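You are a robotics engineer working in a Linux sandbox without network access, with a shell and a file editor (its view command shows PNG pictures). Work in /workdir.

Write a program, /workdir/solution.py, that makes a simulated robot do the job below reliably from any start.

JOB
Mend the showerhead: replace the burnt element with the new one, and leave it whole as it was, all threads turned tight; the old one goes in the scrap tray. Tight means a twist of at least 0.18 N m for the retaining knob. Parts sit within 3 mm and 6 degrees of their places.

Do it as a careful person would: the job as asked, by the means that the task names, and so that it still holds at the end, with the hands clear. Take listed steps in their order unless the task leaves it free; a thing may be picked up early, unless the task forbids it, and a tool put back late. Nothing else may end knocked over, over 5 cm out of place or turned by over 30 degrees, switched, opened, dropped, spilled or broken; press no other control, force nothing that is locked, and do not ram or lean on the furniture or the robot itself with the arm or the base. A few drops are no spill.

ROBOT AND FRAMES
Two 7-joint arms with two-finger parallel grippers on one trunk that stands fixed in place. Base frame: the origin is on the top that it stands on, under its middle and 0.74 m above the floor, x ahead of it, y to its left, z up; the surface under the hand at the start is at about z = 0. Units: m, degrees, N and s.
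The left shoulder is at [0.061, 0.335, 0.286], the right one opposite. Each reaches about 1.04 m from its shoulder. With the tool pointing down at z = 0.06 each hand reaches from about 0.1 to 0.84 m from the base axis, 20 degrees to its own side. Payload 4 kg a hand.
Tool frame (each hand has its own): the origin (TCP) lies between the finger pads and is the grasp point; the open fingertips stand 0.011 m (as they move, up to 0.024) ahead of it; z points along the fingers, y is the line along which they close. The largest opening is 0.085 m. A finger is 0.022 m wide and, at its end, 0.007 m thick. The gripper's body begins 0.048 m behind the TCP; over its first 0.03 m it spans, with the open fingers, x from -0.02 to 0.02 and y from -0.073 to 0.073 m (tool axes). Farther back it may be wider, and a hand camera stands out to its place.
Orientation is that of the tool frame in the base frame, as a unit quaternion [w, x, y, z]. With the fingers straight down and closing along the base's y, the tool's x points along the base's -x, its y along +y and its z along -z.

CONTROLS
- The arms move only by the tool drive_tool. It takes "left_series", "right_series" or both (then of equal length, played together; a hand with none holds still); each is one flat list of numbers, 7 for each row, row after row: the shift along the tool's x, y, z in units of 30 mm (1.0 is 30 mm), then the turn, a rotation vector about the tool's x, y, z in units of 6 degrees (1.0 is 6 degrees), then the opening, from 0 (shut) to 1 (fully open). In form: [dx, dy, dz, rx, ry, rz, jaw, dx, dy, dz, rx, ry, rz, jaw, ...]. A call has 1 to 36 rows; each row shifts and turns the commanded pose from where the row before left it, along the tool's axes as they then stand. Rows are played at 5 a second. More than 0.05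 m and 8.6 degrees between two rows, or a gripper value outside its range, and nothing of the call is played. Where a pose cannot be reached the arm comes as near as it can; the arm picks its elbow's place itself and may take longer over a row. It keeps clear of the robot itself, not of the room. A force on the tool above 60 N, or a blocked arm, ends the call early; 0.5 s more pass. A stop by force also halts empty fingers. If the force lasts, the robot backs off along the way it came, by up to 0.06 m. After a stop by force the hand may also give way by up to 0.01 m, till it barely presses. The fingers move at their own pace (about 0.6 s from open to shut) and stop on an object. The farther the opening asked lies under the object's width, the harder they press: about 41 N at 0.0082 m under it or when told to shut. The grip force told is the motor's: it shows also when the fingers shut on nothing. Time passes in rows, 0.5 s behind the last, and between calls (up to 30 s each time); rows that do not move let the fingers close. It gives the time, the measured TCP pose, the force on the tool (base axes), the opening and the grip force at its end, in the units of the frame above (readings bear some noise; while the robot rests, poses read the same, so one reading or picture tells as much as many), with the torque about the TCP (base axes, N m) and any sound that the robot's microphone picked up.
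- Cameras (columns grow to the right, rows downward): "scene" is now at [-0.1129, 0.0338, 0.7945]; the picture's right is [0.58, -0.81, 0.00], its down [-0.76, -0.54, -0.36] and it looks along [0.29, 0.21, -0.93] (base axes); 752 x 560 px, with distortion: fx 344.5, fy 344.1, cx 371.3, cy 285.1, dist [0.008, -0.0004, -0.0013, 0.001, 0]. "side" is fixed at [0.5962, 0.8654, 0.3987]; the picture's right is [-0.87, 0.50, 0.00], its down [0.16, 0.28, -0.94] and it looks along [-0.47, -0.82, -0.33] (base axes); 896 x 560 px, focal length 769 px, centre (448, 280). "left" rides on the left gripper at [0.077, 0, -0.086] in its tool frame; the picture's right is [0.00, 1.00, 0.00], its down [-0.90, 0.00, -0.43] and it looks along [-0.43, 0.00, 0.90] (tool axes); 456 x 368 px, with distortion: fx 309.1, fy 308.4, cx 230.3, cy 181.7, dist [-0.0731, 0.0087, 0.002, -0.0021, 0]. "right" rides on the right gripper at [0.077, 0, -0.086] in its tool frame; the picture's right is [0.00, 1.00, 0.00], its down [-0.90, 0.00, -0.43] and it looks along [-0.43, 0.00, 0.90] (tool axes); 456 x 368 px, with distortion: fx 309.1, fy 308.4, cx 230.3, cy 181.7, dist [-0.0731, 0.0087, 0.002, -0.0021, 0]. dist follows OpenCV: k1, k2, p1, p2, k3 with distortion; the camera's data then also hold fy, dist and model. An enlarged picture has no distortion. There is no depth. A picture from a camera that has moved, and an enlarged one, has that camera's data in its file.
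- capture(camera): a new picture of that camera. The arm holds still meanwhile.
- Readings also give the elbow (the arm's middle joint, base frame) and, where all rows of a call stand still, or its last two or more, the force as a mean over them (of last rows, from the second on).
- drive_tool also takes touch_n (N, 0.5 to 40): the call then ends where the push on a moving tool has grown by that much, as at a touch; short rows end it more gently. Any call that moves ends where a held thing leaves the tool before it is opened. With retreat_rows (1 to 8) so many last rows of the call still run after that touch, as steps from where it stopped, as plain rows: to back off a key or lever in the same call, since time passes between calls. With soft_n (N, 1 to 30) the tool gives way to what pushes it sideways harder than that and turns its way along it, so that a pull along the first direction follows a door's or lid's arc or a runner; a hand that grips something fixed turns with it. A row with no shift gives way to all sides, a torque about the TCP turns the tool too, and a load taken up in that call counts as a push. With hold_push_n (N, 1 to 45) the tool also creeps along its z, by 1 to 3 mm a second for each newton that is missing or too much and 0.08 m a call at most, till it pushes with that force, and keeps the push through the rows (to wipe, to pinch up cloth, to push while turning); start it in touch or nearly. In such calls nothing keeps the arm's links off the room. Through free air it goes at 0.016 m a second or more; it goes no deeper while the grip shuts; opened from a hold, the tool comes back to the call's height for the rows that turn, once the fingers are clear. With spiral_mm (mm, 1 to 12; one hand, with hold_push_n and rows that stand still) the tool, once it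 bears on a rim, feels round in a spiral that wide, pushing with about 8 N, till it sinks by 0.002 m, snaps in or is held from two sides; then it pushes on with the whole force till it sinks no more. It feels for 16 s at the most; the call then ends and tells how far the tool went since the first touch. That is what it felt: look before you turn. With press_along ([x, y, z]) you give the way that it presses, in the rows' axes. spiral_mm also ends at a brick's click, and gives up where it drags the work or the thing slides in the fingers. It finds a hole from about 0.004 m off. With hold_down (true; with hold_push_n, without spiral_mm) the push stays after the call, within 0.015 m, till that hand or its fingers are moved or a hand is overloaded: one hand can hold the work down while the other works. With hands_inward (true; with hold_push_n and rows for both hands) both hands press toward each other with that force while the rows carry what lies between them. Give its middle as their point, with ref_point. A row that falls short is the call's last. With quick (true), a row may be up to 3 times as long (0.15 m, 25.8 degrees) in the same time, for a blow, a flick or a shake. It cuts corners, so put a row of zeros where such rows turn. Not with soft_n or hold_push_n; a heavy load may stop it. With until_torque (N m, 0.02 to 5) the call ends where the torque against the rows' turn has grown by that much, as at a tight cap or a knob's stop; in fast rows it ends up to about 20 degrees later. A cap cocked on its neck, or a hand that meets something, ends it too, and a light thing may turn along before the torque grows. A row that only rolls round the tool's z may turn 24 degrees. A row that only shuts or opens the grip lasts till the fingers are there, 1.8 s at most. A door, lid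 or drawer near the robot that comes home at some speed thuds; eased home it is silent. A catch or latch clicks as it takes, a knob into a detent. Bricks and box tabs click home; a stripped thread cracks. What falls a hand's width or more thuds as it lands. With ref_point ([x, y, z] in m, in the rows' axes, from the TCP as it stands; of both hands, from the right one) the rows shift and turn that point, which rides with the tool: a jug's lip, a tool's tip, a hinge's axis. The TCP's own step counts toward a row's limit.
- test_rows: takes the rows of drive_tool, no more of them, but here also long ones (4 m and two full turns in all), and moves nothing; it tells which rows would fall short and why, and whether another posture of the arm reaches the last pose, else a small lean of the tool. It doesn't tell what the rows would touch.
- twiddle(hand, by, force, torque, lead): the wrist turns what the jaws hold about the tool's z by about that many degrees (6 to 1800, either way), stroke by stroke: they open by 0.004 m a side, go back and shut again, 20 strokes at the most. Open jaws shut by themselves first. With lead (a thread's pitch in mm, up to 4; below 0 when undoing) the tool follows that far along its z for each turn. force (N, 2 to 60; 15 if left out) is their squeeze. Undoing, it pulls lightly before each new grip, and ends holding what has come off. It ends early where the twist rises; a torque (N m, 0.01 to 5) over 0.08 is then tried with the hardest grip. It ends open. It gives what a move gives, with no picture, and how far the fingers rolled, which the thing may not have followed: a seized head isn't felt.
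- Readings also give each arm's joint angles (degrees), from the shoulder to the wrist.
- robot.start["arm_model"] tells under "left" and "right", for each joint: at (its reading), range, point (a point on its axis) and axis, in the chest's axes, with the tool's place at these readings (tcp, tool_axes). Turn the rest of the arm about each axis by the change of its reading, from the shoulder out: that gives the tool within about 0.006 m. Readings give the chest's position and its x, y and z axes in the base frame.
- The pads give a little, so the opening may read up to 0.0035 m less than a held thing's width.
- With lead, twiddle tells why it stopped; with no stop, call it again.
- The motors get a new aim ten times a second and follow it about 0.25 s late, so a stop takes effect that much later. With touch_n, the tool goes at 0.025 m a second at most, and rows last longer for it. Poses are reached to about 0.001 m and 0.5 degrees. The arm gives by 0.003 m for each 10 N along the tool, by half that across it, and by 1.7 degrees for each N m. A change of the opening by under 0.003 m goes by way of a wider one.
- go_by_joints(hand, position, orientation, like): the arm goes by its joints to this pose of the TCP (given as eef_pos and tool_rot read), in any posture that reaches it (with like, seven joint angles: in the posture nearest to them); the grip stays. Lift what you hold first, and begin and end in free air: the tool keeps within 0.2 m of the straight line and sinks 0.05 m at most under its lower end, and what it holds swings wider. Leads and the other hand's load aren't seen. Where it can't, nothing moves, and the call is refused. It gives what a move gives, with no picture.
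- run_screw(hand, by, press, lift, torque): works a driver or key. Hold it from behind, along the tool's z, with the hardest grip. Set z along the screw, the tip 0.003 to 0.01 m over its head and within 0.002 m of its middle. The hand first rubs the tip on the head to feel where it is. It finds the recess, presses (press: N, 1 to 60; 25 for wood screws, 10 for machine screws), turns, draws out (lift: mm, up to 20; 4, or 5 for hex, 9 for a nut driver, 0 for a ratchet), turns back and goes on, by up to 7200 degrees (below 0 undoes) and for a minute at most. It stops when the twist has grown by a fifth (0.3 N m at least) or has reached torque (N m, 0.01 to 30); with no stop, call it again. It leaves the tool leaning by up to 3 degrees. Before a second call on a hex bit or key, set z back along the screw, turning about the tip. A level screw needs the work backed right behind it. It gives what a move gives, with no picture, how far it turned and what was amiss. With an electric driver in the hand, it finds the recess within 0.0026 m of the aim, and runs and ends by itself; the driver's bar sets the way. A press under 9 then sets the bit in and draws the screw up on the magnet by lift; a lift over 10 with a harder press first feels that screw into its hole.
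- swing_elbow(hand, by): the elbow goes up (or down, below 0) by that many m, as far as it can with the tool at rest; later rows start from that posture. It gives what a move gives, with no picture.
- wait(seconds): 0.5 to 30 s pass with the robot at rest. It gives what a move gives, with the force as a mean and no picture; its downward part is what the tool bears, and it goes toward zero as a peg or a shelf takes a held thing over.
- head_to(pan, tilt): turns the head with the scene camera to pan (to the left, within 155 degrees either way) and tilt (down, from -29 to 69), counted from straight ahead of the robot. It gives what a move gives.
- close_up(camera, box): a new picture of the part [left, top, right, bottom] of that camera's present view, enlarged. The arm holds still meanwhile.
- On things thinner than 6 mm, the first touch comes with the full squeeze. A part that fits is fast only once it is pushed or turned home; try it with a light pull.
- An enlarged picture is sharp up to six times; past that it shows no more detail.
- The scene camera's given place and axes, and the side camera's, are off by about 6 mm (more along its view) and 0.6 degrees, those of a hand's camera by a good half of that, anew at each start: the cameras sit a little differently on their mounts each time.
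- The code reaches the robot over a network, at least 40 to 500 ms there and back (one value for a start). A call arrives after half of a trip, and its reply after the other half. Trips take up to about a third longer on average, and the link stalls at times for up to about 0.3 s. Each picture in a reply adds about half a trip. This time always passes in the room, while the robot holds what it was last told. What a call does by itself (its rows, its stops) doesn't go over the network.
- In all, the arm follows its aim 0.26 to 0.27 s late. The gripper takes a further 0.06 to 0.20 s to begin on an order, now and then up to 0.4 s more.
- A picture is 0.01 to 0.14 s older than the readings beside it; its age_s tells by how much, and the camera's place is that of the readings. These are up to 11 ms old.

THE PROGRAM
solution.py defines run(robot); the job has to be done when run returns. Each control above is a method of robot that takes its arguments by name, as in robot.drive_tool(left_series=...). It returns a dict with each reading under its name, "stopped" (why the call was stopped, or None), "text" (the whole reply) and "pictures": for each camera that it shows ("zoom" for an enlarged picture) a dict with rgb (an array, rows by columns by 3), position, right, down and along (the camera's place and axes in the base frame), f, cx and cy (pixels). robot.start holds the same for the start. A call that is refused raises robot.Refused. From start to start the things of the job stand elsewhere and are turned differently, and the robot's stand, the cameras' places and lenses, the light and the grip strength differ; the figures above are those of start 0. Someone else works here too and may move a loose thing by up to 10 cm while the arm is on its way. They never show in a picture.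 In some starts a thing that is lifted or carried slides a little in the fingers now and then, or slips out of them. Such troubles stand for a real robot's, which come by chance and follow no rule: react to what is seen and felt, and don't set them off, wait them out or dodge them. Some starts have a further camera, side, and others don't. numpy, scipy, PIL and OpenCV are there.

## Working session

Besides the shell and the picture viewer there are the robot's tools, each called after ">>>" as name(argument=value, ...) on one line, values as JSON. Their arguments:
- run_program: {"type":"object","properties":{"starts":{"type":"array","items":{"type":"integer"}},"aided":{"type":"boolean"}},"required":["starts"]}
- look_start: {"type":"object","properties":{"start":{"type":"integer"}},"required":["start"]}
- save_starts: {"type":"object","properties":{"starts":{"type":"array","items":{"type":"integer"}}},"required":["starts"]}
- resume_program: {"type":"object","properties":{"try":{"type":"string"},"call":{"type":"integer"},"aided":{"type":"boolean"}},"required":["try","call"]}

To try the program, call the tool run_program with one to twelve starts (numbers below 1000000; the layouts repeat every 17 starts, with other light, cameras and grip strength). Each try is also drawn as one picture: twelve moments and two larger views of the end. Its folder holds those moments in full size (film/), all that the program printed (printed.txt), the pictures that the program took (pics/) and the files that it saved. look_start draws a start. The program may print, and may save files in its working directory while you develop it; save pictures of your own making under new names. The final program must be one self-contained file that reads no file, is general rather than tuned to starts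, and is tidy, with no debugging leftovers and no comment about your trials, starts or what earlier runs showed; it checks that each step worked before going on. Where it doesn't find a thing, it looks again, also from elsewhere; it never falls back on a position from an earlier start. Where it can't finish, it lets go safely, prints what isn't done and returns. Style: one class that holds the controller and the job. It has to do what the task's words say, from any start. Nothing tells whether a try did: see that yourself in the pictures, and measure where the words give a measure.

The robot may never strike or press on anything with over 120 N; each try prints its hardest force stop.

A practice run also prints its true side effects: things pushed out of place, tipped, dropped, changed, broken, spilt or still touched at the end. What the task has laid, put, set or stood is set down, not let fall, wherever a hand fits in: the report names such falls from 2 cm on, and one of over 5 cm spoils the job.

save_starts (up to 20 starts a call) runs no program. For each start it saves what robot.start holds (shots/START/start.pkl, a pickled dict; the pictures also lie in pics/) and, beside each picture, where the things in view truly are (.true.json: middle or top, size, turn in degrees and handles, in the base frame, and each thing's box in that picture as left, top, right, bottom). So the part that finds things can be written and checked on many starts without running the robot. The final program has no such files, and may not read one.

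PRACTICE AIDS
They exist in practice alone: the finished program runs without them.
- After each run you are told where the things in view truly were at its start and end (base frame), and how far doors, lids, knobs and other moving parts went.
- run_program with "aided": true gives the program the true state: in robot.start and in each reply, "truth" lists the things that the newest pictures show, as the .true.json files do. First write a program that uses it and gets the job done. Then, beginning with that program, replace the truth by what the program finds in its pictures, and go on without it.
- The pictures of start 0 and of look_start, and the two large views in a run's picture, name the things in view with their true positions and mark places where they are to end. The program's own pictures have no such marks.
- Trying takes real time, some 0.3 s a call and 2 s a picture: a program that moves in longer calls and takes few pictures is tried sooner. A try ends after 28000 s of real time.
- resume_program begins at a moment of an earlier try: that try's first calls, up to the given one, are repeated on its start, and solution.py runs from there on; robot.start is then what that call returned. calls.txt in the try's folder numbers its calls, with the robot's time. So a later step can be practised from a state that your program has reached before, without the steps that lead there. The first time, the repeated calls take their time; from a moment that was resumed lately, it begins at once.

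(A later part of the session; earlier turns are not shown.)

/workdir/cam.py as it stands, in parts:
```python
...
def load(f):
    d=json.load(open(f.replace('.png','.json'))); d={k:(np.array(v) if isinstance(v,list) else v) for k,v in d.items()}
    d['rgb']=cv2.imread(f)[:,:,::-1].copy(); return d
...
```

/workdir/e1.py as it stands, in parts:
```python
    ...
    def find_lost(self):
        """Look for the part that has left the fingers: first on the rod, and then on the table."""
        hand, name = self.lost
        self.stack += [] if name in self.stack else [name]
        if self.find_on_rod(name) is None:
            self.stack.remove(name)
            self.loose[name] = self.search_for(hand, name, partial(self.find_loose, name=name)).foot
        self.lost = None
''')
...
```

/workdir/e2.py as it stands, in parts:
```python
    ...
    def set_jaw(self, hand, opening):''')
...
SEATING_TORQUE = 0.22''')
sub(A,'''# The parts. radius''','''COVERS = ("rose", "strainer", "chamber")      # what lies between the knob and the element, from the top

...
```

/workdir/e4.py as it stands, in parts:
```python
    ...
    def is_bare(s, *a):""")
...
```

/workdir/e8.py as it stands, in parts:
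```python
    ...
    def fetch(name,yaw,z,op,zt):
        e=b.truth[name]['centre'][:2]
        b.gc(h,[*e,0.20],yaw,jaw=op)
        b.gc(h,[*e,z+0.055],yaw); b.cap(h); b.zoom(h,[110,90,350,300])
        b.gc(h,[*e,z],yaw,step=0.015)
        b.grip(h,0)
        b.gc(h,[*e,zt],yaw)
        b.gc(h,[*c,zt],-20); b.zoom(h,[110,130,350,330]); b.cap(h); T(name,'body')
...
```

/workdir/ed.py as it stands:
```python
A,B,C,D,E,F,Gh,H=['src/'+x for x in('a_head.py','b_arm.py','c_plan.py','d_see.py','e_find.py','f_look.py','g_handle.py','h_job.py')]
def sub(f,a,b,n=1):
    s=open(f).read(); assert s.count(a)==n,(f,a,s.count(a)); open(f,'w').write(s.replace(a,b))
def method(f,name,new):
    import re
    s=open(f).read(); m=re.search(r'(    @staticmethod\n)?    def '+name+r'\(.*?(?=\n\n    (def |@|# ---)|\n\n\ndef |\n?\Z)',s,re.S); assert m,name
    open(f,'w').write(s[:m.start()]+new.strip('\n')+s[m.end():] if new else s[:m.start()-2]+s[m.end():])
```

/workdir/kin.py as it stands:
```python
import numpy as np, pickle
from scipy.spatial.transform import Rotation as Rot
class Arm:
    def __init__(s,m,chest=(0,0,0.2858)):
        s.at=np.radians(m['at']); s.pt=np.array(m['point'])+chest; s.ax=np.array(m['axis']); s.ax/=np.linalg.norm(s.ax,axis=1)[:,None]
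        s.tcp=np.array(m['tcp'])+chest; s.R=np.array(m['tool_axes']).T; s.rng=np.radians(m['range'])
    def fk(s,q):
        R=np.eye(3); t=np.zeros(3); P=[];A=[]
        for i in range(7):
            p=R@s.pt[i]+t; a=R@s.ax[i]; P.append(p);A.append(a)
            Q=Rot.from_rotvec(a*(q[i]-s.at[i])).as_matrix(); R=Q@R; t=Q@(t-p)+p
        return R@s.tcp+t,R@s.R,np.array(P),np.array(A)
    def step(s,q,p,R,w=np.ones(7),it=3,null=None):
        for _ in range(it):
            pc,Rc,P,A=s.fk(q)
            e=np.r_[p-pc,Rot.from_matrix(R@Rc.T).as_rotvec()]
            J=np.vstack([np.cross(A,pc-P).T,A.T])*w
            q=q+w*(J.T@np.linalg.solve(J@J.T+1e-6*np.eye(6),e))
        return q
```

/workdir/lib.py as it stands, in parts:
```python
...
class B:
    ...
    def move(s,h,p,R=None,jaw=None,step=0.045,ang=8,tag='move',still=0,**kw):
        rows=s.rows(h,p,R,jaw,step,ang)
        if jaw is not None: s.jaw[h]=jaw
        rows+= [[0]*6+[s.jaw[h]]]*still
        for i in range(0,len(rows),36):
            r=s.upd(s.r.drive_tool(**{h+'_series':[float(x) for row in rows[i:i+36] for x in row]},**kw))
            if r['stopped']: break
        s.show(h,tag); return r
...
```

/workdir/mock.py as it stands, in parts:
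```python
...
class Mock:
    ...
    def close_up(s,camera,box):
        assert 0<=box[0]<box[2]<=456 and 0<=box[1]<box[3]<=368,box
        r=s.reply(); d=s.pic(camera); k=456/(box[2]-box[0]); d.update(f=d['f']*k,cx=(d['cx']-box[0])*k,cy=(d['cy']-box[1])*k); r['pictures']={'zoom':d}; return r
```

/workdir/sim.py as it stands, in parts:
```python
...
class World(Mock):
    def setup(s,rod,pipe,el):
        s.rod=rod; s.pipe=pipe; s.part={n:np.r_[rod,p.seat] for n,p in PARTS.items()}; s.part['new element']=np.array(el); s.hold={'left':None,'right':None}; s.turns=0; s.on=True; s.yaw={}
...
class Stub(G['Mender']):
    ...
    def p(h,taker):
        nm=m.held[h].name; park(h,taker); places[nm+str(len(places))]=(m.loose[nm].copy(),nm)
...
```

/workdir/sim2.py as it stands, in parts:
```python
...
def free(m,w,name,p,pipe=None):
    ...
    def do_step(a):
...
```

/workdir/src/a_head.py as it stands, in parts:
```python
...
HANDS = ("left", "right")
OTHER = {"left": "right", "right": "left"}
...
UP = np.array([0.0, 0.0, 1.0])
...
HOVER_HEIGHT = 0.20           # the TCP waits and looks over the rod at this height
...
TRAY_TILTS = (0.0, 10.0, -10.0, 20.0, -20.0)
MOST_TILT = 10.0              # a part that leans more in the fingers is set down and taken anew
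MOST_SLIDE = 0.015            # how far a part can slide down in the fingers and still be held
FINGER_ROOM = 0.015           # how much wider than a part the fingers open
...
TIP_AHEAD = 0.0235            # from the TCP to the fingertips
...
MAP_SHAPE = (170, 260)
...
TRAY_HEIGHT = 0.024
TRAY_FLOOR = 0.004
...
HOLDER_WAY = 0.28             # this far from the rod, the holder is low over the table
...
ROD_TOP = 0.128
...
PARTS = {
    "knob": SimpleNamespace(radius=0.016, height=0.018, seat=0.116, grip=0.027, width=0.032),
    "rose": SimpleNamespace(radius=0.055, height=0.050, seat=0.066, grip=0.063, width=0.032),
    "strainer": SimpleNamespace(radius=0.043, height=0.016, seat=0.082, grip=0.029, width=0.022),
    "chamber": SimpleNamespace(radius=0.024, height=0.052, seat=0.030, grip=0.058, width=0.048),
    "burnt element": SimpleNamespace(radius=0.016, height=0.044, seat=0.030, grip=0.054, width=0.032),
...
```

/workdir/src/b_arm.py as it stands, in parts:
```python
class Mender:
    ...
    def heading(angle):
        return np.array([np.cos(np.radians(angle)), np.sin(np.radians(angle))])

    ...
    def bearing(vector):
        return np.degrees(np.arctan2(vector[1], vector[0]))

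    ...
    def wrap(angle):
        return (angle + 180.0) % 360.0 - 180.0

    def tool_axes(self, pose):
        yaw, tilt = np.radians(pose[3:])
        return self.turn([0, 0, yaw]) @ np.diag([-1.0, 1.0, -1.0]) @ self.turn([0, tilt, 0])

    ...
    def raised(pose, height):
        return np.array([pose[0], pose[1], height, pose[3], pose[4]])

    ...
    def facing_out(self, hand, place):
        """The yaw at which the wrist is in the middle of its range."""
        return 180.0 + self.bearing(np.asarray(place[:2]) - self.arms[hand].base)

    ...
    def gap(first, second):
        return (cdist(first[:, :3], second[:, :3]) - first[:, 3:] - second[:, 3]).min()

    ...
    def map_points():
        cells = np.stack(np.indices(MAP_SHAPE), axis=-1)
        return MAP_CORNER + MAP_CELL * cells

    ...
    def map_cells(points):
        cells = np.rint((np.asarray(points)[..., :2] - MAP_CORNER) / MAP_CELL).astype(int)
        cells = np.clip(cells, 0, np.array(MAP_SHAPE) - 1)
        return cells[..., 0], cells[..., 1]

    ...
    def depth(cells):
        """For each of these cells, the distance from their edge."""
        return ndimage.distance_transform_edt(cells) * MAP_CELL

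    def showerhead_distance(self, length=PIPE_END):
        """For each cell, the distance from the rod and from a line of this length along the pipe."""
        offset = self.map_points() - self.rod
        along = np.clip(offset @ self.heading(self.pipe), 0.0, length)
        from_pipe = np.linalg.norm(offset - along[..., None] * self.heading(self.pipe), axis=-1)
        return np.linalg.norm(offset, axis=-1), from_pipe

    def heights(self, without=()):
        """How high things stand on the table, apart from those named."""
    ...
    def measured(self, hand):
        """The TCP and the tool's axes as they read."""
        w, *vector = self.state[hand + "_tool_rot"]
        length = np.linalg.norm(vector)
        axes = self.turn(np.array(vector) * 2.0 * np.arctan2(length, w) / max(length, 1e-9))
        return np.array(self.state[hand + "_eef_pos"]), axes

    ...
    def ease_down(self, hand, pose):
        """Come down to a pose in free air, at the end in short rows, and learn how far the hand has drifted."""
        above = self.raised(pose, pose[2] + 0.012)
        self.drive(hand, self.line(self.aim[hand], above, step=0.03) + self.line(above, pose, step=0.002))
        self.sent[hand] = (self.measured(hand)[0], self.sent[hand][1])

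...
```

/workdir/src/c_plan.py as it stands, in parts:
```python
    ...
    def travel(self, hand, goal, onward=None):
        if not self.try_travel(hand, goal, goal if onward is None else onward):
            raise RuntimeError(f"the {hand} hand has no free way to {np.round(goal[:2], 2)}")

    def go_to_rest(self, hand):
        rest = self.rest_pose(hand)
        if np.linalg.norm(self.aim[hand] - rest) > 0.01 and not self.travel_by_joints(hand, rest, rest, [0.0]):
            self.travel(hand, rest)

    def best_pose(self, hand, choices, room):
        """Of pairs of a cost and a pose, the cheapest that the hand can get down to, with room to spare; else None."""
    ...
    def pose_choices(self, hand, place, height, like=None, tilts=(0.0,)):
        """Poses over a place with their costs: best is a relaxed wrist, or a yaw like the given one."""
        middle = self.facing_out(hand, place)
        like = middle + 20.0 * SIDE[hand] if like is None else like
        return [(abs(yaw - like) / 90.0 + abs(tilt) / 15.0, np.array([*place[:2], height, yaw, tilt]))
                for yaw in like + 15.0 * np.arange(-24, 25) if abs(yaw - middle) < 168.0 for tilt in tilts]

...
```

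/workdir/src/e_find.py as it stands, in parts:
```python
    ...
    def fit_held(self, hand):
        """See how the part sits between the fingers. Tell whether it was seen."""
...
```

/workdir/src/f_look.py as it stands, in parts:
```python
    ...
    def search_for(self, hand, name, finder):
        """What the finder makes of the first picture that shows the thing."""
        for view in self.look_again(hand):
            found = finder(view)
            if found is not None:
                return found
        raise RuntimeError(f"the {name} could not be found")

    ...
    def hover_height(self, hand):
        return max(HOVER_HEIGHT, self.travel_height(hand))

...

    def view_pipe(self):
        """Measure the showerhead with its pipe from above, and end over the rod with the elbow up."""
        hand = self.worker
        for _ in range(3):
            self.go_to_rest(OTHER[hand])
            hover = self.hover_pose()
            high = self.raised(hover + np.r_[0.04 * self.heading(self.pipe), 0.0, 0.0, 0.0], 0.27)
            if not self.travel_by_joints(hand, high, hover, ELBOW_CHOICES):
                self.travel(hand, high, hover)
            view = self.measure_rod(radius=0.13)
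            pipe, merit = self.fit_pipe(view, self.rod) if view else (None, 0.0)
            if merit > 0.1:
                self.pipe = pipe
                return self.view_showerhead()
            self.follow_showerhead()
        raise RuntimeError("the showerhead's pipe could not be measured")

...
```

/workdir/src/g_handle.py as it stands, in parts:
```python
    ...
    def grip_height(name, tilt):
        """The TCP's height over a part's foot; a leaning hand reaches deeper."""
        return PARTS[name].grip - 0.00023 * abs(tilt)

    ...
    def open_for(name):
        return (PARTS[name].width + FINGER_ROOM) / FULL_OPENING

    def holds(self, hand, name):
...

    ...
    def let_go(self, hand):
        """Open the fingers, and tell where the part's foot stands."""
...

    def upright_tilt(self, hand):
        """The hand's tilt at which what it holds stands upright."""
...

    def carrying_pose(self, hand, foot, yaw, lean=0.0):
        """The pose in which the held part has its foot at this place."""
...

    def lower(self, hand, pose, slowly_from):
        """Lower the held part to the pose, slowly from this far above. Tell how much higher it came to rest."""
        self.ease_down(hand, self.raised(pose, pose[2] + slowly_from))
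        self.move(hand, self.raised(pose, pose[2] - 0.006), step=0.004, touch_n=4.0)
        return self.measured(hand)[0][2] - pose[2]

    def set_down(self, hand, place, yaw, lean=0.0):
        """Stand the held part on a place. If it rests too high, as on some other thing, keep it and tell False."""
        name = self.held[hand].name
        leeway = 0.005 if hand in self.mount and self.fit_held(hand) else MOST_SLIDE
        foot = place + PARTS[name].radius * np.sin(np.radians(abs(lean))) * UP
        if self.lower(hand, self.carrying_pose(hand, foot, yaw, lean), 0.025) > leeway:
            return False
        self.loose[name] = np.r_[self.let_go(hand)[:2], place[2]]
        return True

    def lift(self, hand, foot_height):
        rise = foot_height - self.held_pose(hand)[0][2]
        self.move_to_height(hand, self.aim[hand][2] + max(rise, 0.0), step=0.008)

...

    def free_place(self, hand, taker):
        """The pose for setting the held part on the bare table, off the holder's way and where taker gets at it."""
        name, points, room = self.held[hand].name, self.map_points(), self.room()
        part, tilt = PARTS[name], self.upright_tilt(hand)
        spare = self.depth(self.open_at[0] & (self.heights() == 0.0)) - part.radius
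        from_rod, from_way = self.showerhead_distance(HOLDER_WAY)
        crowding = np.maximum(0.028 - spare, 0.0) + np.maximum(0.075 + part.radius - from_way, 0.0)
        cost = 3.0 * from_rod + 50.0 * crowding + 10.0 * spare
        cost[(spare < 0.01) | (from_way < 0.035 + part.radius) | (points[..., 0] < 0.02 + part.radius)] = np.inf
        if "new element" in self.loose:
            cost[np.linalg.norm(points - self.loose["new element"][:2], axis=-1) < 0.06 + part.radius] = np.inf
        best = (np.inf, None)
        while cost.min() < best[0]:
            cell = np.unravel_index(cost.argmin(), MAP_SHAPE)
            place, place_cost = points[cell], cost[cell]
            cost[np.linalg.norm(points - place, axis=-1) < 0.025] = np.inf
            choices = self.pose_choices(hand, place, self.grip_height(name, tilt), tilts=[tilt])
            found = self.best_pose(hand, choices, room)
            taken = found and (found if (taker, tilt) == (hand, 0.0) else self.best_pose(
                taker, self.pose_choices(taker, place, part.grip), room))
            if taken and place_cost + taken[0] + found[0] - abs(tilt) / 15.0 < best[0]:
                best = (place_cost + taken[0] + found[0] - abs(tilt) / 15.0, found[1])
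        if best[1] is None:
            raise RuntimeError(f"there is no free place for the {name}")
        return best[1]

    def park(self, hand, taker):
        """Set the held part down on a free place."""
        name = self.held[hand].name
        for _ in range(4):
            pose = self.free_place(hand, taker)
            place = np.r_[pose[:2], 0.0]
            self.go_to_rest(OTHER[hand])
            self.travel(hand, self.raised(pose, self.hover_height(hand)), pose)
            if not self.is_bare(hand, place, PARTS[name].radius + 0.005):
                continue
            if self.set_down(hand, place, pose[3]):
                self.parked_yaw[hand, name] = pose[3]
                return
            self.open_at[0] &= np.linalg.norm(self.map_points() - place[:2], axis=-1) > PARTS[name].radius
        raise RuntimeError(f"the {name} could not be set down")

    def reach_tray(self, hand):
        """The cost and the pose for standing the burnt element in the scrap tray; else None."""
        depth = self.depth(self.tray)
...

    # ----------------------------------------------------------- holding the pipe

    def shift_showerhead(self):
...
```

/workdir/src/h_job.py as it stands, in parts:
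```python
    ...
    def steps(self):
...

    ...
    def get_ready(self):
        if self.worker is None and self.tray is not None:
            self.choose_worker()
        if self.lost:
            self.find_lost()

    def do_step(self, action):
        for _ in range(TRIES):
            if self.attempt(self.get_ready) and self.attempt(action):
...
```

```bash
cd /workdir && cat d2.py; for s in 127 130 137; do echo == $s; cat runs/030_start$s/printed.txt; done; sed -n '185,225p' runs/030_start130/calls.txt | tr '\n' ';'
```

```text
# ---------------------------------------------------------------- forced drops (practice only)
DROP_P = 0.6
TRIES = 3


class Dropper(Dev):
    due = None
    rng = None

    def arm_drop(s, name, span):
        if s.rng is None: s.rng = np.random.default_rng(int(abs(s.robot.start['left_eef_pos'][0] * s.robot.start['right_eef_pos'][1]) * 1e7) + int(s.robot.start['pictures']['left']['f'] * 100)); s.done = set()
        key = (name, s.step); s.due = None
        if key not in s.done:
            s.done.add(key)
            if s.rng.random() < DROP_P: s.due = s.state['time'] + s.rng.uniform(*span)

    def grasp(s, hand, name, foot):
        super().grasp(hand, name, foot); s.due = None
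        if name != 'knob' or name not in s.stack: s.arm_drop(name, (1.5, 9.))

    def lift_knob(s):
        r = super().lift_knob()
        if r: s.arm_drop('knob', (0., 12.))
        return r

    def let_go(s, hand):
        s.due = None; return super().let_go(hand)

    def call(s, control, **k):
        hand = next((h for h in HANDS if h + '_series' in k and s.held[h]), None)
        if control != 'drive_tool' or s.due is None or hand is None: return super().call(control, **k)
        rows = np.reshape(k[hand + '_series'], (-1, 7)); i = max(int((s.due - s.state['time']) / .2), 0)
        if i >= len(rows): return super().call(control, **k)
        name = s.held[hand].name; s.due = None
        rows = rows[:min(i + 3, 36)].copy(); rows[i:, 6] = (PARTS[name].width + .008) / FULL_OPENING
        held, s.held[hand] = s.held[hand], None
        super().call(control, **{**k, hand + '_series': rows.ravel().tolist()})
        r = super().call('drive_tool', **{hand + '_series': [0.] * 14}); s.held[hand] = held
        foot = s.held_pose(hand)[0]; s.held[hand] = None
        super().call('wait', seconds=1.5); T = {}
        for cam in ('scene', hand): super().call('capture', camera=cam); T.update(s.truth)
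        s.held[hand] = held; t = T.get(TN.get(name, name))
        s.note('DROP', name, 'step', s.step, 'from', foot * 1000, 'rod', s.rod * 1000, t and {k: v for k, v in t.items() if k not in ('name', 'box', 'handles')})
        r = dict(r, stopped='the held thing left the tool'); s.state.update(r); return r


def run(robot):
    s = Dropper(robot)
    try:
        s.mend()
    except Exception:
        s.note('CRASH', traceback.format_exc()); print('CRASH', traceback.format_exc()[-300:])
== 127
Trouble: the right arm was stopped: stopped in row 1 (right hand): the held thing left the tool; the commanded pose is now the measured one.
The showerhead is mended.
== 130
Trouble: the right arm was stopped: stopped in row 1 (right hand): the held thing left the tool; the commanded pose is now the measured one.
Trouble: the new element could not be found.
Trouble: the new element could not be found.
Trouble: the new element could not be found.
Trouble: the new element could not be found.
Not done: put on the new element; put on the chamber; put on the strainer; put on the rose; screw the knob tight.
== 137
Trouble: the showerhead's pipe could not be measured.
Trouble: the right arm was stopped: stopped in row 1 (right hand): the held thing left the tool; the commanded pose is now the measured one.
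The showerhead is mended.
185 423.4 s drive_tool;186 425.4 s drive_tool;187 427.3 s drive_tool;188 429.0 s drive_tool;189 429.4 s test_rows;190 430.5 s drive_tool;191 431.8 s drive_tool;192 435.0 s drive_tool;193 435.4 s test_rows;194 437.4 s drive_tool;195 437.8 s close_up;196 438.5 s close_up;197 439.1 s test_rows;198 441.9 s drive_tool;199 442.2 s close_up;200 442.8 s close_up;201 443.5 s test_rows;202 447.6 s drive_tool;203 447.9 s close_up;204 448.8 s close_up;205 449.3 s capture;206 450.2 s test_rows;207 452.0 s drive_tool;208 452.3 s capture;209 453.2 s test_rows;210 454.7 s drive_tool;211 455.0 s capture;212 455.8 s test_rows;213 457.8 s drive_tool;214 458.2 s capture;215 464.1 s go_by_joints;216 465.2 s drive_tool;217 465.5 s capture;218 466.4 s test_rows;219 468.6 s drive_tool;220 469.0 s capture;221 470.2 s test_rows;222 472.5 s drive_tool;223 472.9 s capture;224 474.0 s test_rows;225 475.7 s drive_tool;
```

View /workdir/runs/030_start130/film.png

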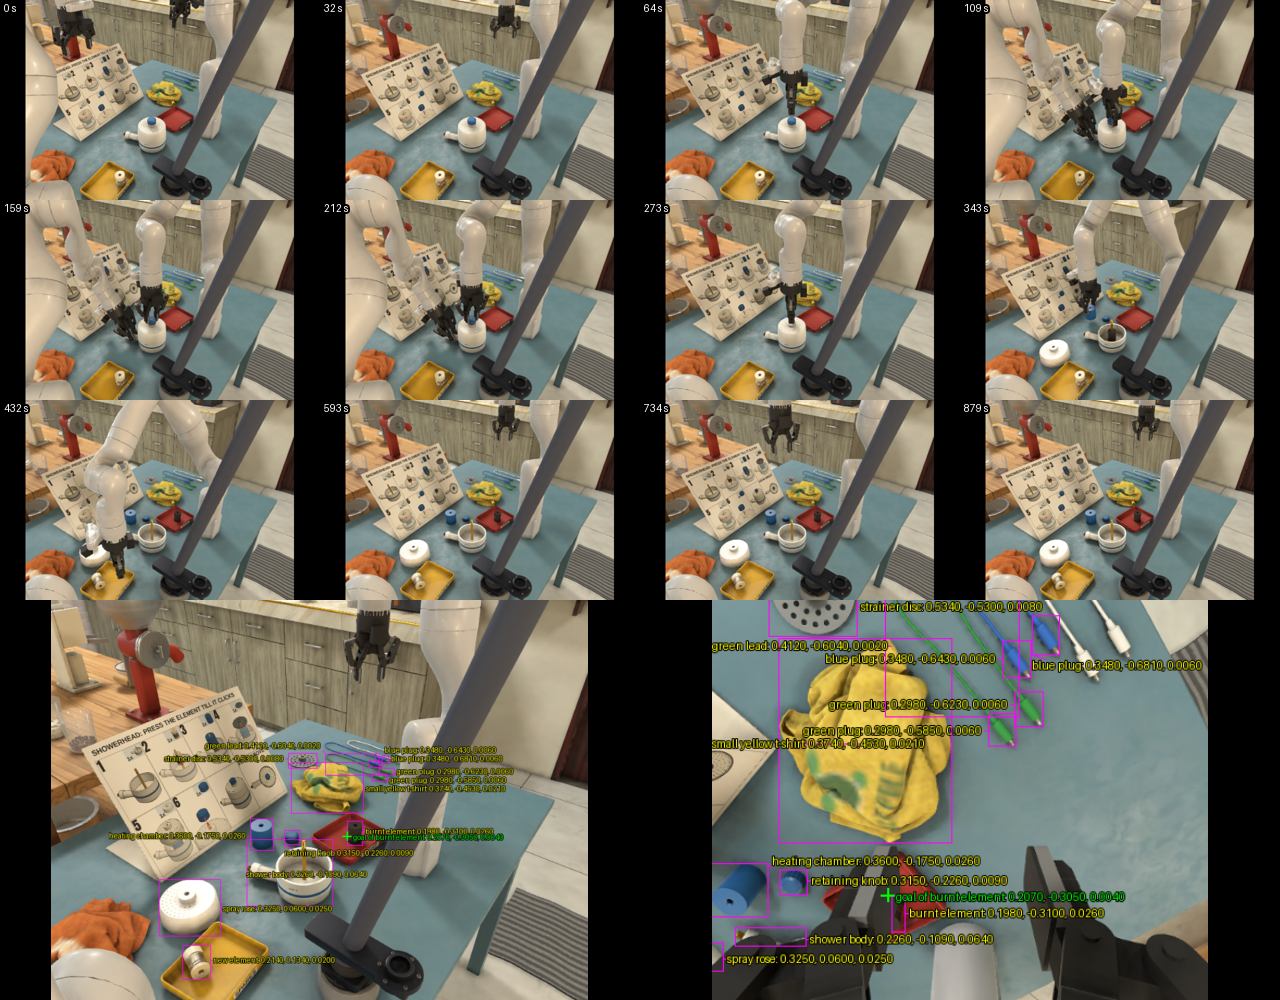

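```bash
cd /workdir && ls runs | tr '\n' ' '; echo; ls -d runs/*/pics 2>/dev/null | head; grep -h DROP runs/*/log.txt | cut -c1-330 | head -60
```

```text
002_start3 003_start3 004_start3 005_start3 006_start3 007_start3 008_start3 009_start3 010_start3 011_start3 012_start3 013_start3 014_start0 014_start1 014_start10 014_start11 014_start12 014_start2 014_start4 014_start5 014_start6 014_start7 014_start8 014_start9 015_start0 015_start1 015_start12 015_start13 015_start14 015_start16 015_start2 015_start4 015_start5 015_start6 015_start8 015_start9 016_start0 017_start17 017_start18 017_start19 017_start20 017_start21 017_start22 017_start23 017_start24 017_start25 017_start26 017_start27 017_start28 018_start29 018_start30 018_start31 018_start32 018_start33 018_start34 018_start35 018_start36 018_start37 018_start38 018_start39 018_start40 019_start41 019_start42 019_start43 019_start44 019_start45 019_start46 019_start47 019_start48 019_start49 019_start50 019_start51 019_start56 020_start49 021_start41 021_start43 021_start44 021_start46 021_start47 021_start49 022_start57 022_start58 022_start59 022_start60 022_start61 022_start62 022_start63 022_start64 022_start65 022_start66 022_start67 022_start68 023_start69 023_start70 023_start71 023_start72 023_start73 023_start74 023_start75 023_start76 023_start77 023_start78 023_start79 023_start80 024_start81 024_start82 024_start83 024_start84 024_start85 024_start86 024_start87 024_start88 024_start89 024_start90 024_start91 024_start92 025_start85 025_start90 026_start100 026_start85 026_start86 026_start90 026_start91 026_start93 026_start94 026_start95 026_start96 026_start97 026_start98 026_start99 027_start98 028_start101 028_start102 028_start103 028_start104 028_start105 028_start106 028_start107 028_start108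 028_start109 028_start110 028_start111 028_start98 029_start112 029_start113 029_start114 029_start115 029_start116 029_start117 029_start118 029_start119 029_start120 029_start121 029_start123 029_start125 030_start126 030_start127 030_start128 030_start129 030_start130 030_start131 030_start132 030_start133 030_start134 030_start135 030_start136 030_start137 
 91  248.3 DROP knob step 1 from [ 264.4 -122.2  174.3] rod [247.  -70.3] {'centre': [0.247, -0.07, 0.132], 'size': [0.032, 0.032, 0.018], 'yaw': -141.0, 'tilt': 0, 'foot_top_z': [0.123, 0.142]}
 87  243.5 DROP knob step 1 from [ 226.1 -117.9  139. ] rod [ 226.4 -117.2] {'centre': [0.226, -0.117, 0.132], 'size': [0.032, 0.032, 0.018], 'yaw': -83.0, 'tilt': 0, 'foot_top_z': [0.123, 0.142]}
161  371.3 DROP strainer step 3 from [ 64.4 114.7  97.8] rod [ 227.3 -119.5] {'centre': [0.065, 0.114, 0.008], 'size': [0.086, 0.086, 0.016], 'yaw': -104.0, 'tilt': 0, 'foot_top_z': [0.0, 0.016]}
178  401.1 DROP chamber step 4 from [326.3  68.8  90.5] rod [ 227.7 -120.2] {'centre': [0.327, 0.151, 0.029], 'size': [0.048, 0.048, 0.052], 'yaw': 88.0, 'tilt': 174, 'foot_top_z': [-0.001, 0.058]}
257  535.6 DROP chamber step 7 from [283.5  37.  153.5] rod [ 226.8 -120.6] {'centre': [0.361, 0.065, 0.024], 'size': [0.048, 0.048, 0.052], 'yaw': -40.0, 'tilt': 90, 'foot_top_z': [-0.007, 0.055]}
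 92  242.0 DROP knob step 1 from [174.9  97.8 138.2] rod [174.9  97.7] {'centre': [0.175, 0.098, 0.132], 'size': [0.032, 0.032, 0.018], 'yaw': -159.0, 'tilt': 0, 'foot_top_z': [0.123, 0.142]}
151  332.6 DROP rose step 2 from [252.6  54.6 157.3] rod [175.4  97.5] {'centre': [0.175, 0.098, 0.091], 'size': [0.11, 0.11, 0.05], 'yaw': -163.0, 'tilt': 0, 'foot_top_z': [0.066, 0.116]}
 94  239.6 DROP knob step 1 from [286.2 -71.4 172.4] rod [ 279.8 -104.9] {'centre': [0.285, -0.061, 0.113], 'size': [0.032, 0.032, 0.018], 'yaw': 160.0, 'tilt': 180, 'foot_top_z': [0.104, 0.122]}
136  302.8 DROP chamber step 4 from [307.2   0.1 156.3] rod [ 280.  -105.5] {'centre': [0.283, -0.087, 0.115], 'size': [0.048, 0.048, 0.052], 'yaw': -175.0, 'tilt': 63, 'foot_top_z': [0.073, 0.157]}
106  267.1 DROP knob step 1 from [210.3 207.1 176. ] rod [117.  170.9] {'centre': [0.212, 0.246, 0.009], 'size': [0.032, 0.032, 0.018], 'yaw': 40.0, 'tilt': 0, 'foot_top_z': [0.0, 0.018]}
119  285.9 DROP rose step 2 from [333.8 223.3 152.5] rod [117.4 169.8] {'centre': [0.292, 0.182, 0.025], 'size': [0.11, 0.11, 0.05], 'yaw': 151.0, 'tilt': 0, 'foot_top_z': [0.0, 0.05]}
132  306.0 DROP strainer step 3 from [189.  198.3 161.9] rod [116.8 168.5] {'centre': [0.117, 0.17, 0.09], 'size': [0.086, 0.086, 0.016], 'yaw': 157.0, 'tilt': 0, 'foot_top_z': [0.082, 0.098]}
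 92  248.5 DROP knob step 1 from [255.7 -48.6 171.5] rod [148.3   4.8] {'centre': [0.148, 0.005, 0.132], 'size': [0.032, 0.032, 0.018], 'yaw': -175.0, 'tilt': 0, 'foot_top_z': [0.123, 0.142]}
106  253.9 DROP rose step 2 from [ 389.9 -114.7   12.5] rod [ 209.4 -115.7] {'centre': [0.39, -0.114, 0.025], 'size': [0.11, 0.11, 0.05], 'yaw': -155.0, 'tilt': 0, 'foot_top_z': [0.0, 0.05]}
163  349.3 DROP burnt element step 5 from [ 224.6 -226.5  154.7] rod [ 209.2 -116.5] {'centre': [0.194, -0.143, 0.079], 'size': [0.032, 0.032, 0.044], 'yaw': 50.0, 'tilt': 141, 'foot_top_z': [0.05, 0.108]}
111  289.0 DROP knob step 1 from [241.8  50.3 174.4] rod [195.2  28.9] {'centre': [0.567, 0.221, 0.009], 'size': [0.032, 0.032, 0.018], 'yaw': -140.0, 'tilt': 0, 'foot_top_z': [0.0, 0.018]}
120  304.2 DROP knob step 1 from [139.4  39.  172.7] rod [ 61.6 128. ] {'centre': [0.087, 0.094, 0.12], 'size': [0.032, 0.032, 0.018], 'yaw': 34.0, 'tilt': 90, 'foot_top_z': [0.098, 0.142]}
 82  227.9 DROP knob step 1 from [186.5 -67.  139.4] rod [186.6 -67.9] {'centre': [0.187, -0.068, 0.133], 'size': [0.032, 0.032, 0.018], 'yaw': -108.0, 'tilt': 0, 'foot_top_z': [0.123, 0.142]}
157  347.4 DROP strainer step 3 from [ 89.1 131.2  13.3] rod [187.3 -69. ] {'centre': [0.09, 0.131, 0.008], 'size': [0.086, 0.086, 0.016], 'yaw': -134.0, 'tilt': 0, 'foot_top_z': [0.0, 0.016]}
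170  370.4 DROP chamber step 4 from [188.4 -69.9 129. ] rod [187.3 -69.1] {'centre': [0.188, -0.069, 0.056], 'size': [0.048, 0.048, 0.052], 'yaw': -157.0, 'tilt': 0, 'foot_top_z': [0.03, 0.082]}
214  442.5 DROP burnt element step 5 from [ 203.2 -119.9  154.4] rod [188.2 -70.3] {'centre': [0.207, -0.098, 0.052], 'size': [0.032, 0.032, 0.044], 'yaw': -158.0, 'tilt': 0, 'foot_top_z': [0.03, 0.074]}
 89  232.7 DROP knob step 1 from [ 239.4 -157.7  173.2] rod [ 191.7 -120.1] {'centre': [0.369, -0.24, 0.009], 'size': [0.032, 0.032, 0.018], 'yaw': -178.0, 'tilt': 0, 'foot_top_z': [0.0, 0.018]}
117  276.6 DROP strainer step 3 from [ 541.9 -522.4   95.4] rod [ 191.2 -119.3] {'centre': [0.542, -0.523, 0.008], 'size': [0.086, 0.086, 0.016], 'yaw': 121.0, 'tilt': 0, 'foot_top_z': [0.0, 0.016]}
196  406.9 DROP chamber step 7 from [ 190.7 -119.8  110.5] rod [ 190.  -119.8] {'centre': [0.19, -0.12, 0.056], 'size': [0.048, 0.048, 0.052], 'yaw': -162.0, 'tilt': 0, 'foot_top_z': [0.03, 0.082]}
219  436.0 DROP strainer step 8 from [ 189.6 -118.5  130.5] rod [ 190.5 -119.4] {'centre': [0.19, -0.12, 0.09], 'size': [0.086, 0.086, 0.016], 'yaw': -159.0, 'tilt': 0, 'foot_top_z': [0.082, 0.098]}
 93  239.9 DROP knob step 1 from [265.    5.  174.1] rod [177.1 -87.8] {'centre': [0.452, 0.179, 0.01], 'size': [0.032, 0.032, 0.018], 'yaw': 102.0, 'tilt': 5, 'foot_top_z': [-0.001, 0.021]}
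111  262.8 DROP rose step 2 from [345.2  55.5  24.3] rod [176.9 -88.6] {'centre': [0.344, 0.061, 0.025], 'size': [0.11, 0.11, 0.05], 'yaw': -147.0, 'tilt': 0, 'foot_top_z': [0.0, 0.05]}
168  357.2 DROP burnt element step 5 from [ 221.5 -197.5  155.4] rod [174.9 -89.8] {'centre': [0.247, -0.305, 0.02], 'size': [0.032, 0.032, 0.044], 'yaw': 25.0, 'tilt': 90, 'foot_top_z': [-0.002, 0.042]}
```

```bash
cd /workdir && cp -r src src_v2 && cat mock.py && python - <<'E'
from ed import *
sub(A,'''MOST_TILT = 10.0 ''','''TURNING_TILTS = (50.0, -40.0, 60.0, -30.0)    # from these the hand can make a quarter turn
TILT_RANGE = (-48.0, 68.0)
LOWEST_GRIP = 0.028           # the fingertips clear the table with the TCP at this height
MOST_TILT = 10.0 ''')
sub(A,'''COVERS = (''','''ROLLERS = ("knob", "chamber", "burnt element", "new element")      # the parts that can topple
COVERS = (''')
sub(A,'''        self.lost = None ''','''        self.fallen = {}              # the axes of the loose parts that have yet to be seen upright
        self.lost = None ''')
method(Gh,'grasp','''
    def grasp_at(self, hand, name, pose, foot, axis=UP, leeway=0.002):
        """Come down to the pose, or to within leeway of it, and shut the fingers on a part."""
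        self.jaw[hand] = self.open_for(name)
        over_rod = ROD_TOP + TIP_AHEAD + 0.004 if name in self.stack else 0.0
        top = foot[2] + PARTS[name].height * max(axis[2], 0.0) + PARTS[name].radius * np.hypot(*axis[:2])
        self.ease_down(hand, self.raised(pose, max(pose[2] + 0.028, top + TIP_AHEAD + 0.008, over_rod)))
        if self.move(hand, pose, step=0.005, touch_n=6.0) and self.aim[hand][2] > pose[2] + leeway:
            raise RuntimeError(f"the fingers met something on the way down to the {name}")
        self.set_jaw(hand, 0.0)
        if not self.holds(hand, name):
            self.set_jaw(hand, PARTS[name].width + FINGER_ROOM)
            raise RuntimeError(f"the fingers missed the {name}")
        tcp, tool = self.measured(hand)
        self.held[hand] = SimpleNamespace(name=name, foot=tool.T @ (foot - tcp) * [1.0, 0.0, 1.0],
                                          axis=self.tool_axes(pose).T @ axis)

    def grasp(self, hand, name, foot):
        """Take an upright part, as the hand is now turned."""
        yaw, tilt = self.aim[hand][3:]
        self.grasp_at(hand, name, np.r_[foot + self.grip_height(name, tilt) * UP, yaw, tilt], foot)
''')
sub(Gh,'''    def lower(self, hand, pose, slowly_from):''','''    @staticmethod
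    def half_height(name, axis):
        """How high the middle of a part is over the table when it rests with this axis."""
        return PARTS[name].height / 2.0 * abs(axis[2]) + PARTS[name].radius * np.hypot(*axis[:2])

    def resting_foot(self, name, place, axis):
        return place + self.half_height(name, axis) * UP - PARTS[name].height / 2.0 * axis

    def leaning_axis(self, yaw, lean):
        """The axis of a held part when the hand leans this much more than would hold it upright."""
        return -self.tool_axes([0.0, 0.0, 0.0, yaw, lean])[:, 2]

    def resting_pose(self, hand, place, yaw, lean):
        foot = self.resting_foot(self.held[hand].name, place, self.leaning_axis(yaw, lean))
        return self.carrying_pose(hand, foot, yaw, lean)

    def lower(self, hand, pose, slowly_from):''')
method(Gh,'set_down','''
    def set_down(self, hand, place, yaw, lean=0.0):
        """Set the held part on a place. If it rests too high, as on some other thing, keep it and tell False."""
        name = self.held[hand].name
        leeway = 0.005 if hand in self.mount and self.fit_held(hand) else MOST_SLIDE
        if self.lower(hand, self.resting_pose(hand, place, yaw, lean), 0.025) > leeway:
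            return False
        axis = self.leaning_axis(yaw, lean)
        self.loose[name] = np.r_[(self.let_go(hand) + PARTS[name].height / 2.0 * axis)[:2], place[2]]
        if name in self.fallen or abs(lean) > 45.0:
            self.fallen[name] = axis
        return True
''')
method(Gh,'free_place','''
    def free_place(self, hand, taker, lean):
        """A place for the held part on the bare table, off the holder's way and where taker gets at it; and the yaw."""
        name, points, room = self.held[hand].name, self.map_points(), self.room()
        part = PARTS[name]
        spare = self.depth(self.open_at[0] & (self.heights() == 0.0)) - part.radius
        from_rod, from_way = self.showerhead_distance(HOLDER_WAY)
        crowding = np.maximum(0.028 - spare, 0.0) + np.maximum(0.075 + part.radius - from_way, 0.0)
        cost = 3.0 * from_rod + 50.0 * crowding + 10.0 * spare
        cost[(spare < 0.01) | (from_way < 0.035 + part.radius) | (points[..., 0] < 0.02 + part.radius)] = np.inf
        if "new element" in self.loose:
            cost[np.linalg.norm(points - self.loose["new element"][:2], axis=-1) < 0.06 + part.radius] = np.inf
        best = (np.inf, None, None)
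        while cost.min() < best[0]:
            cell = np.unravel_index(cost.argmin(), MAP_SHAPE)
            place, place_cost = np.r_[points[cell], 0.0], cost[cell]
            cost[np.linalg.norm(points - place[:2], axis=-1) < 0.025] = np.inf
            choices = [(effort, self.resting_pose(hand, place, pose[3], lean))
                       for effort, pose in self.pose_choices(hand, place, 0.0)]
            found = taken = self.best_pose(hand, choices, room)
            if found and lean:
                axis = self.leaning_axis(found[1][3], lean)
                taken = self.best_pose(hand, self.turning_choices(hand, name, place, axis, TURNING_TILTS), room)
            elif found and (taker != hand or abs(found[1][4]) > 1.0):
                taken = self.best_pose(taker, self.pose_choices(taker, place, part.grip), room)
            if taken and place_cost + found[0] + taken[0] < best[0]:
                best = (place_cost + found[0] + taken[0], place, found[1][3])
        if best[1] is None:
            raise RuntimeError(f"there is no free place for the {name}")
        return best[1:]
''')
method(Gh,'park','''
    def park(self, hand, taker):
        """Set the held part down on a free place, as nearly upright as the hand can hold it."""
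        name, (least, most) = self.held[hand].name, TILT_RANGE
        lean = next(lean for lean in (0.0, 90.0, -90.0, 180.0, -180.0) if least < self.upright_tilt(hand) + lean < most)
        for _ in range(4):
            place, yaw = self.free_place(hand, taker, lean)
            pose = self.resting_pose(hand, place, yaw, lean)
            self.go_to_rest(OTHER[hand])
            self.travel(hand, self.raised(pose, self.hover_height(hand)), pose)
            if not self.is_bare(hand, place, PARTS[name].radius + 0.005):
                continue
            if self.set_down(hand, place, yaw, lean):
                self.parked_yaw[hand, name] = yaw
                return
            self.open_at[0] &= np.linalg.norm(self.map_points() - place[:2], axis=-1) > PARTS[name].radius
        raise RuntimeError(f"the {name} could not be set down")
''')
sub(Gh,'''    # ----------------------------------------------------------- holding the pipe
''','''    # -------------------------------------------------------------- fallen parts

    def turning_choices(self, hand, name, place, axis, tilts):
        """Poses with their costs for grasping a fallen part. A leaning hand comes from the side of its top."""
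        lying, half = abs(axis[2]) < 0.5, self.half_height(name, axis)
        back = max(LOWEST_GRIP - (PARTS[name].height / 2.0 if lying else PARTS[name].radius), 0.008)
        height, middle = place[2] + max(LOWEST_GRIP, half + 0.008), self.facing_out(hand, place)
        choices = []
        for _, pose in self.pose_choices(hand, place, height, middle + self.wrap(self.bearing(axis) - middle), tilts):
            toward_hand = np.sign(pose[4]) * self.heading(pose[3])
            along = toward_hand @ axis[:2] if pose[4] else abs(self.heading(pose[3]) @ axis[:2])
            if not lying or along > 0.999:
                pose[:2] += back * toward_hand
                choices.append((abs(pose[3] - middle) / 180.0 + abs(pose[4] - 5.0) / 60.0, pose))
        return choices

    def reach_fallen(self, name):
        """The hand and the pose for turning a fallen part or, where there is no room for that, for moving it."""
        place, axis, room = self.loose[name], self.fallen[name], self.room([name])
        for tilts, room, rise in ((TURNING_TILTS, room, 0.0), ([0.0], self.room([name, "clutter"]), TRAY_HEIGHT)):
            options = []
            for hand in HANDS:
                choices = self.turning_choices(hand, name, place, axis, tilts)
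                found = self.best_pose(hand, [(cost, self.raised(pose, pose[2] + rise)) for cost, pose in choices], room)
                options += [(found[0] + (hand != self.worker), hand, found[1])] if found else []
            if options:
                _, hand, pose = min(options, key=lambda option: option[0])
                return hand, self.raised(pose, pose[2] - rise)
        raise RuntimeError(f"neither hand can get at the fallen {name}")

    def stand_up(self, name):
        """Turn a fallen part upright, by a quarter turn at a time."""
        for _ in range(6):
            for hand in HANDS:
                if self.held[hand]:
                    self.park(hand, taker=self.worker)
            self.view_fallen(name)
            place, axis = self.loose[name], self.fallen[name]
            if axis[2] > 0.5:
                del self.fallen[name]
                return
            hand, pose = self.reach_fallen(name)
            self.go_to_rest(OTHER[hand])
            self.travel(hand, self.raised(pose, HOVER_HEIGHT), pose)
            foot = self.resting_foot(name, place, axis)
            self.grasp_at(hand, name, pose, foot, axis, leeway=0.003 if pose[4] else TRAY_HEIGHT - TRAY_FLOOR)
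            del self.loose[name]
            self.lift(hand, foot[2] + 0.03)
        raise RuntimeError(f"the {name} could not be stood up")

    # ----------------------------------------------------------- holding the pipe
''')
sub(H,'''            self.find_lost()
''','''            self.find_lost()
        for name in list(self.fallen):
            self.stand_up(name)
''')
sub(F,'''    def view_pipe(self):''','''    def view_fallen(self, name):
        """Look at a fallen part from close above, and see how it lies."""
        for _ in range(3):
            place, room = self.loose[name], self.room([name])
            for hand in (self.worker, OTHER[self.worker]):
                found = self.best_pose(hand, self.pose_choices(hand, place, HOVER_HEIGHT), room)
                if found:
                    self.go_to_rest(OTHER[hand])
                    self.travel(hand, found[1])
                    break
            else:
                return
            found = self.fit_fallen(self.close_up(hand, place + 0.02 * UP, 0.055), name, place)
            seen = found or self.search_for(hand, name, partial(self.find_fallen, name=name))
            self.loose[name], self.fallen[name] = seen.place, seen.axis
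            if found:
                return
        raise RuntimeError(f"the fallen {name} could not be measured")

    def view_pipe(self):''')
E
cat > sim3.py <<'E'
# dev: mock flow with one part toppled
from sim2 import *
class W3(World):
    def row(s,h,row,kw):
        H=s.hold[h]; p,R=s.cmd[h]; m=s.m; n=s.victim
        if n and row[6]<=0 and H is None and n in s.axis:
            mid=s.part[n]+PARTS[n].height/2*s.axis[n]
            if np.linalg.norm(p-mid)<.03 and abs(R[:,1]@s.axis[n])<.1:
                s.hold[h]=(n,R.T@(s.part[n]-p)); s.ax=R.T@s.axis[n]; s.w[h]=PARTS[n].width; return
        if H and H[0]==n and n in s.axis:
            if row[6]>0:
                s.hold[h]=None; s.w[h]=row[6]*.085; s.moves+=[round(s.axis[n][2])]
                if s.axis[n][2]>.9: del s.axis[n]; s.part[n][2]=0
                return
            f=p+R@H[1]; a=R@s.ax; low=(f+PARTS[n].height/2*a)[2]-m.half_height(n,a); s.axis[n]=a; s.part[n]=f
            if low<-.0005 and 'touch_n' in kw: s.cmd[h]=(p-low*UP,R); s.part[n]=f-low*UP; return 'touch, as asked'
            return
        return super().row(h,row,kw)
class S3(Stub):
    def fit_fallen(s,v,name,place):
        w=s.robot; a=w.axis.get(name,UP); mid=w.part[name]+PARTS[name].height/2*a
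        return NS(place=np.r_[mid[:2],0.002],axis=a if abs(a[2])<.5 else np.sign(a[2])*UP)
def trial(seed):
    rng=np.random.default_rng(seed); n=int(rng.integers(101,122))
    w=W3(n%17); m=S3(w); m.log=[]; w.m=m; w.gap=(1,); M=pickle.load(open(f'v/map{n}.pkl','rb')); w.axis={}; w.victim=None; w.moves=[]
    m.MAP=M; m.TR=M['tray']; w.setup(M['rod'].copy(),M['pipe'],M['loose']['new element'].copy())
    name=str(rng.choice(['new element','new element','chamber','knob'])); out=io.StringIO(); t0=time.time()
    with contextlib.redirect_stdout(out):
        for k,(_,a) in enumerate(m.steps()[:6]): m.do_step(a)
        for _ in range(200):
            d=rng.uniform(0,.08)*m.heading(rng.uniform(0,360)); p=w.part[name][:2]+d
            if free(m,w,name,p) or (m.depth(m.in_tray)[m.map_cells(p)]>.02): break
        a=-UP if rng.random()<.25 else np.r_[m.heading(rng.uniform(0,360)),0]
        w.victim=name; w.axis[name]=a; w.part[name]=m.resting_foot(name,np.r_[p,0],a); m.loose[name]=np.r_[p,0]; m.fallen[name]=a; t=w.t; t1=time.time()
        try: ok=m.do_step(lambda:m.fetch(m.worker,name))
        except Exception as e:
            import traceback; ok=False; out.write('CRASH '+traceback.format_exc()[-400:])
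    print(seed,'map',n,name,p.round(3),round(m.bearing(a)),a[2],m.worker,'OK' if ok else 'FAIL',w.moves,round(w.t-t),'s cpu',round(time.time()-t1),w.gap[0],*sorted(set(out.getvalue().strip().split('\n'))),flush=True)
    return m,w
if __name__=='__main__':
    for s in sys.argv[1:]: trial(int(s))
E
export OMP_NUM_THREADS=1; (python sim3.py $(seq 0 11) > s1.txt 2>&1 &); python sim3.py $(seq 12 23) > s2.txt 2>&1; sleep 20; cat s1.txt s2.txt | cut -c1-400
```

```text
# dev: kinematic stand-in for the robot (no pictures, no contact)
import numpy as np,pickle
from kin import Arm
from scipy.spatial.transform import Rotation as Rot
class Refused(Exception): pass
class Mock:
    Refused=Refused
    def __init__(s,n):
        s.start=pickle.load(open(f'/workdir/shots/{n}/start.pkl','rb')); st=s.start; s.t=0; s.calls=0; s.rng=np.random.default_rng(n)
        s.arm={h:Arm(st['arm_model'][h],st['chest position']) for h in('left','right')}
        s.q={h:np.radians(st[h+'_joint angles']) for h in s.arm}; s.cmd={h:s.arm[h].fk(s.q[h])[:2] for h in s.arm}; s.w={h:.085 for h in s.arm}
        s.cam={h:(s.cmd[h][1].T@(np.array(st['pictures'][h]['position'])-s.cmd[h][0]),s.cmd[h][1].T@np.c_[st['pictures'][h]['right'],st['pictures'][h]['down'],st['pictures'][h]['along']]) for h in s.arm}
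        s.F={h:np.zeros(3) for h in s.arm}; s.T={h:np.zeros(3) for h in s.arm}
    def reply(s,stopped=None,text=''):
        s.calls+=1; r=dict(stopped=stopped,text=text,time=s.t,pictures={})
        for h in s.arm:
            p,R=s.arm[h].fk(s.q[h])[:2]; q=Rot.from_matrix(R).as_quat()
            r.update({h+'_eef_pos':p.round(4).tolist(),h+'_tool_rot':[q[3],*q[:3]],h+'_width':s.w[h],h+'_joint angles':np.degrees(s.q[h]).tolist(),h+'_force':s.F[h].tolist(),h+'_ft_torque':s.T[h].tolist(),h+'_gripper_force':0})
        return r
    def row(s,h,row,kw): s.w[h]=row[6]*.085
    def drive_tool(s,left_series=None,right_series=None,**kw):
        for h,ser in(('left',left_series),('right',right_series)):
            if ser is None: continue
            rows=np.array(ser).reshape(-1,7); assert 1<=len(rows)<=36,len(rows)
            for r in rows:
                d,a=np.linalg.norm(r[:3])*.03,np.linalg.norm(r[3:6])*6
                assert d<=.05 and 0<=r[6]<=1,r
                assert a<=8.6 or (a<=24 and d<6e-5 and np.hypot(r[3],r[4])<1e-3),r
            s.t+=.6
            for k,r in enumerate(rows):
                p,R=s.cmd[h]; s.cmd[h]=(p+R@r[:3]*.03,R@Rot.from_rotvec(np.radians(r[3:6]*6)).as_matrix())
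                s.t+=max(.2,np.linalg.norm(r[:3])*.03/.025 if 'touch_n' in kw else 0)
                stop=s.row(h,r,kw)
                q=s.arm[h].step(s.q[h],*s.cmd[h])
                if s.too_near(h,q): s.cmd[h]=(p,R); return s.reply(text='out of reach')
                s.q[h]=q
                lo,hi=s.arm[h].rng.T; assert np.all((s.q[h]>lo)&(s.q[h]<hi)),(h,np.degrees(s.q[h]))
                if stop: return s.reply(stop)
        return s.reply()
    def too_near(s,h,q):
        m=s.m; o='left' if h=='right' else 'right'; b=m.balls(h,q)[17:-1].copy(); b[4:6,3]+=.014; b[7,3]+=.010
        return m.gap(b,m.balls(o,s.q[o])[:5])<0
    def test_rows(s,**kw):
        (k,ser),=kw.items(); h=k[:-7]; rows=np.array(ser).reshape(-1,7); assert 1<=len(rows)<=36; (p,R),q=s.cmd[h],s.q[h]
        for r in rows:
            p,R=p+R@r[:3]*.03,R@Rot.from_rotvec(np.radians(r[3:6]*6)).as_matrix(); q=s.arm[h].step(q,p,R)
            if s.too_near(h,q): print('(oracle no)',end=' '); return s.reply(text='would fall short')
        return s.reply(text='every row is in reach')
    def go_by_joints(s,hand,position,orientation,like):
        R=Rot.from_quat([*orientation[1:],orientation[0]]).as_matrix(); q=s.arm[hand].step(np.radians(like),np.array(position),R)
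        assert abs(q-np.radians(like)).max()<.02
        s.t+=.6+np.degrees(abs(q-s.q[hand]).max())/20; s.q[hand]=q; s.cmd[hand]=(np.array(position),Rot.from_rotvec(np.radians(s.rng.normal(0,.15,3))).as_matrix()@R); return s.reply()
    def pic(s,h):
        p,R=s.cmd[h]; d=dict(s.start['pictures'][h]); A=R@s.cam[h][1]; d.update(position=p+R@s.cam[h][0],right=A[:,0],down=A[:,1],along=A[:,2]); s.t+=.15; return d
    def capture(s,camera): r=s.reply(); r['pictures']={camera:s.pic(camera)}; return r
    def close_up(s,camera,box):
        assert 0<=box[0]<box[2]<=456 and 0<=box[1]<box[3]<=368,box
        r=s.reply(); d=s.pic(camera); k=456/(box[2]-box[0]); d.update(f=d['f']*k,cx=(d['cx']-box[0])*k,cy=(d['cy']-box[1])*k); r['pictures']={'zoom':d}; return r
Traceback (most recent call last):
  File "/workdir/sim3.py", line 41, in <module>
    for s in sys.argv[1:]: trial(int(s))
                           ~~~~~^^^^^^^^
  File "/workdir/sim3.py", line 34, in trial
    w.victim=name; w.axis[name]=a; w.part[name]=m.resting_foot(name,np.r_[p,0],a); m.loose[name]=np.r_[p,0]; m.fallen[name]=a; t=w.t; t1=time.time()
                                                ^^^^^^^^^^^^^^
AttributeError: 'S3' object has no attribute 'resting_foot'
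Traceback (most recent call last):
  File "/workdir/sim3.py", line 41, in <module>
    for s in sys.argv[1:]: trial(int(s))
                           ~~~~~^^^^^^^^
  File "/workdir/sim3.py", line 34, in trial
    w.victim=name; w.axis[name]=a; w.part[name]=m.resting_foot(name,np.r_[p,0],a); m.loose[name]=np.r_[p,0]; m.fallen[name]=a; t=w.t; t1=time.time()
                                                ^^^^^^^^^^^^^^
AttributeError: 'S3' object has no attribute 'resting_foot'Traceback (most recent call last):
  File "<stdin>", line 8, in <module>
  File "/workdir/ed.py", line 3, in sub
    s=open(f).read(); assert s.count(a)==n,(f,a,s.count(a)); open(f,'w').write(s.replace(a,b))
                             ^^^^^^^^^^^^^
AssertionError: ('src/a_head.py', '        self.lost = None ', 0)
```

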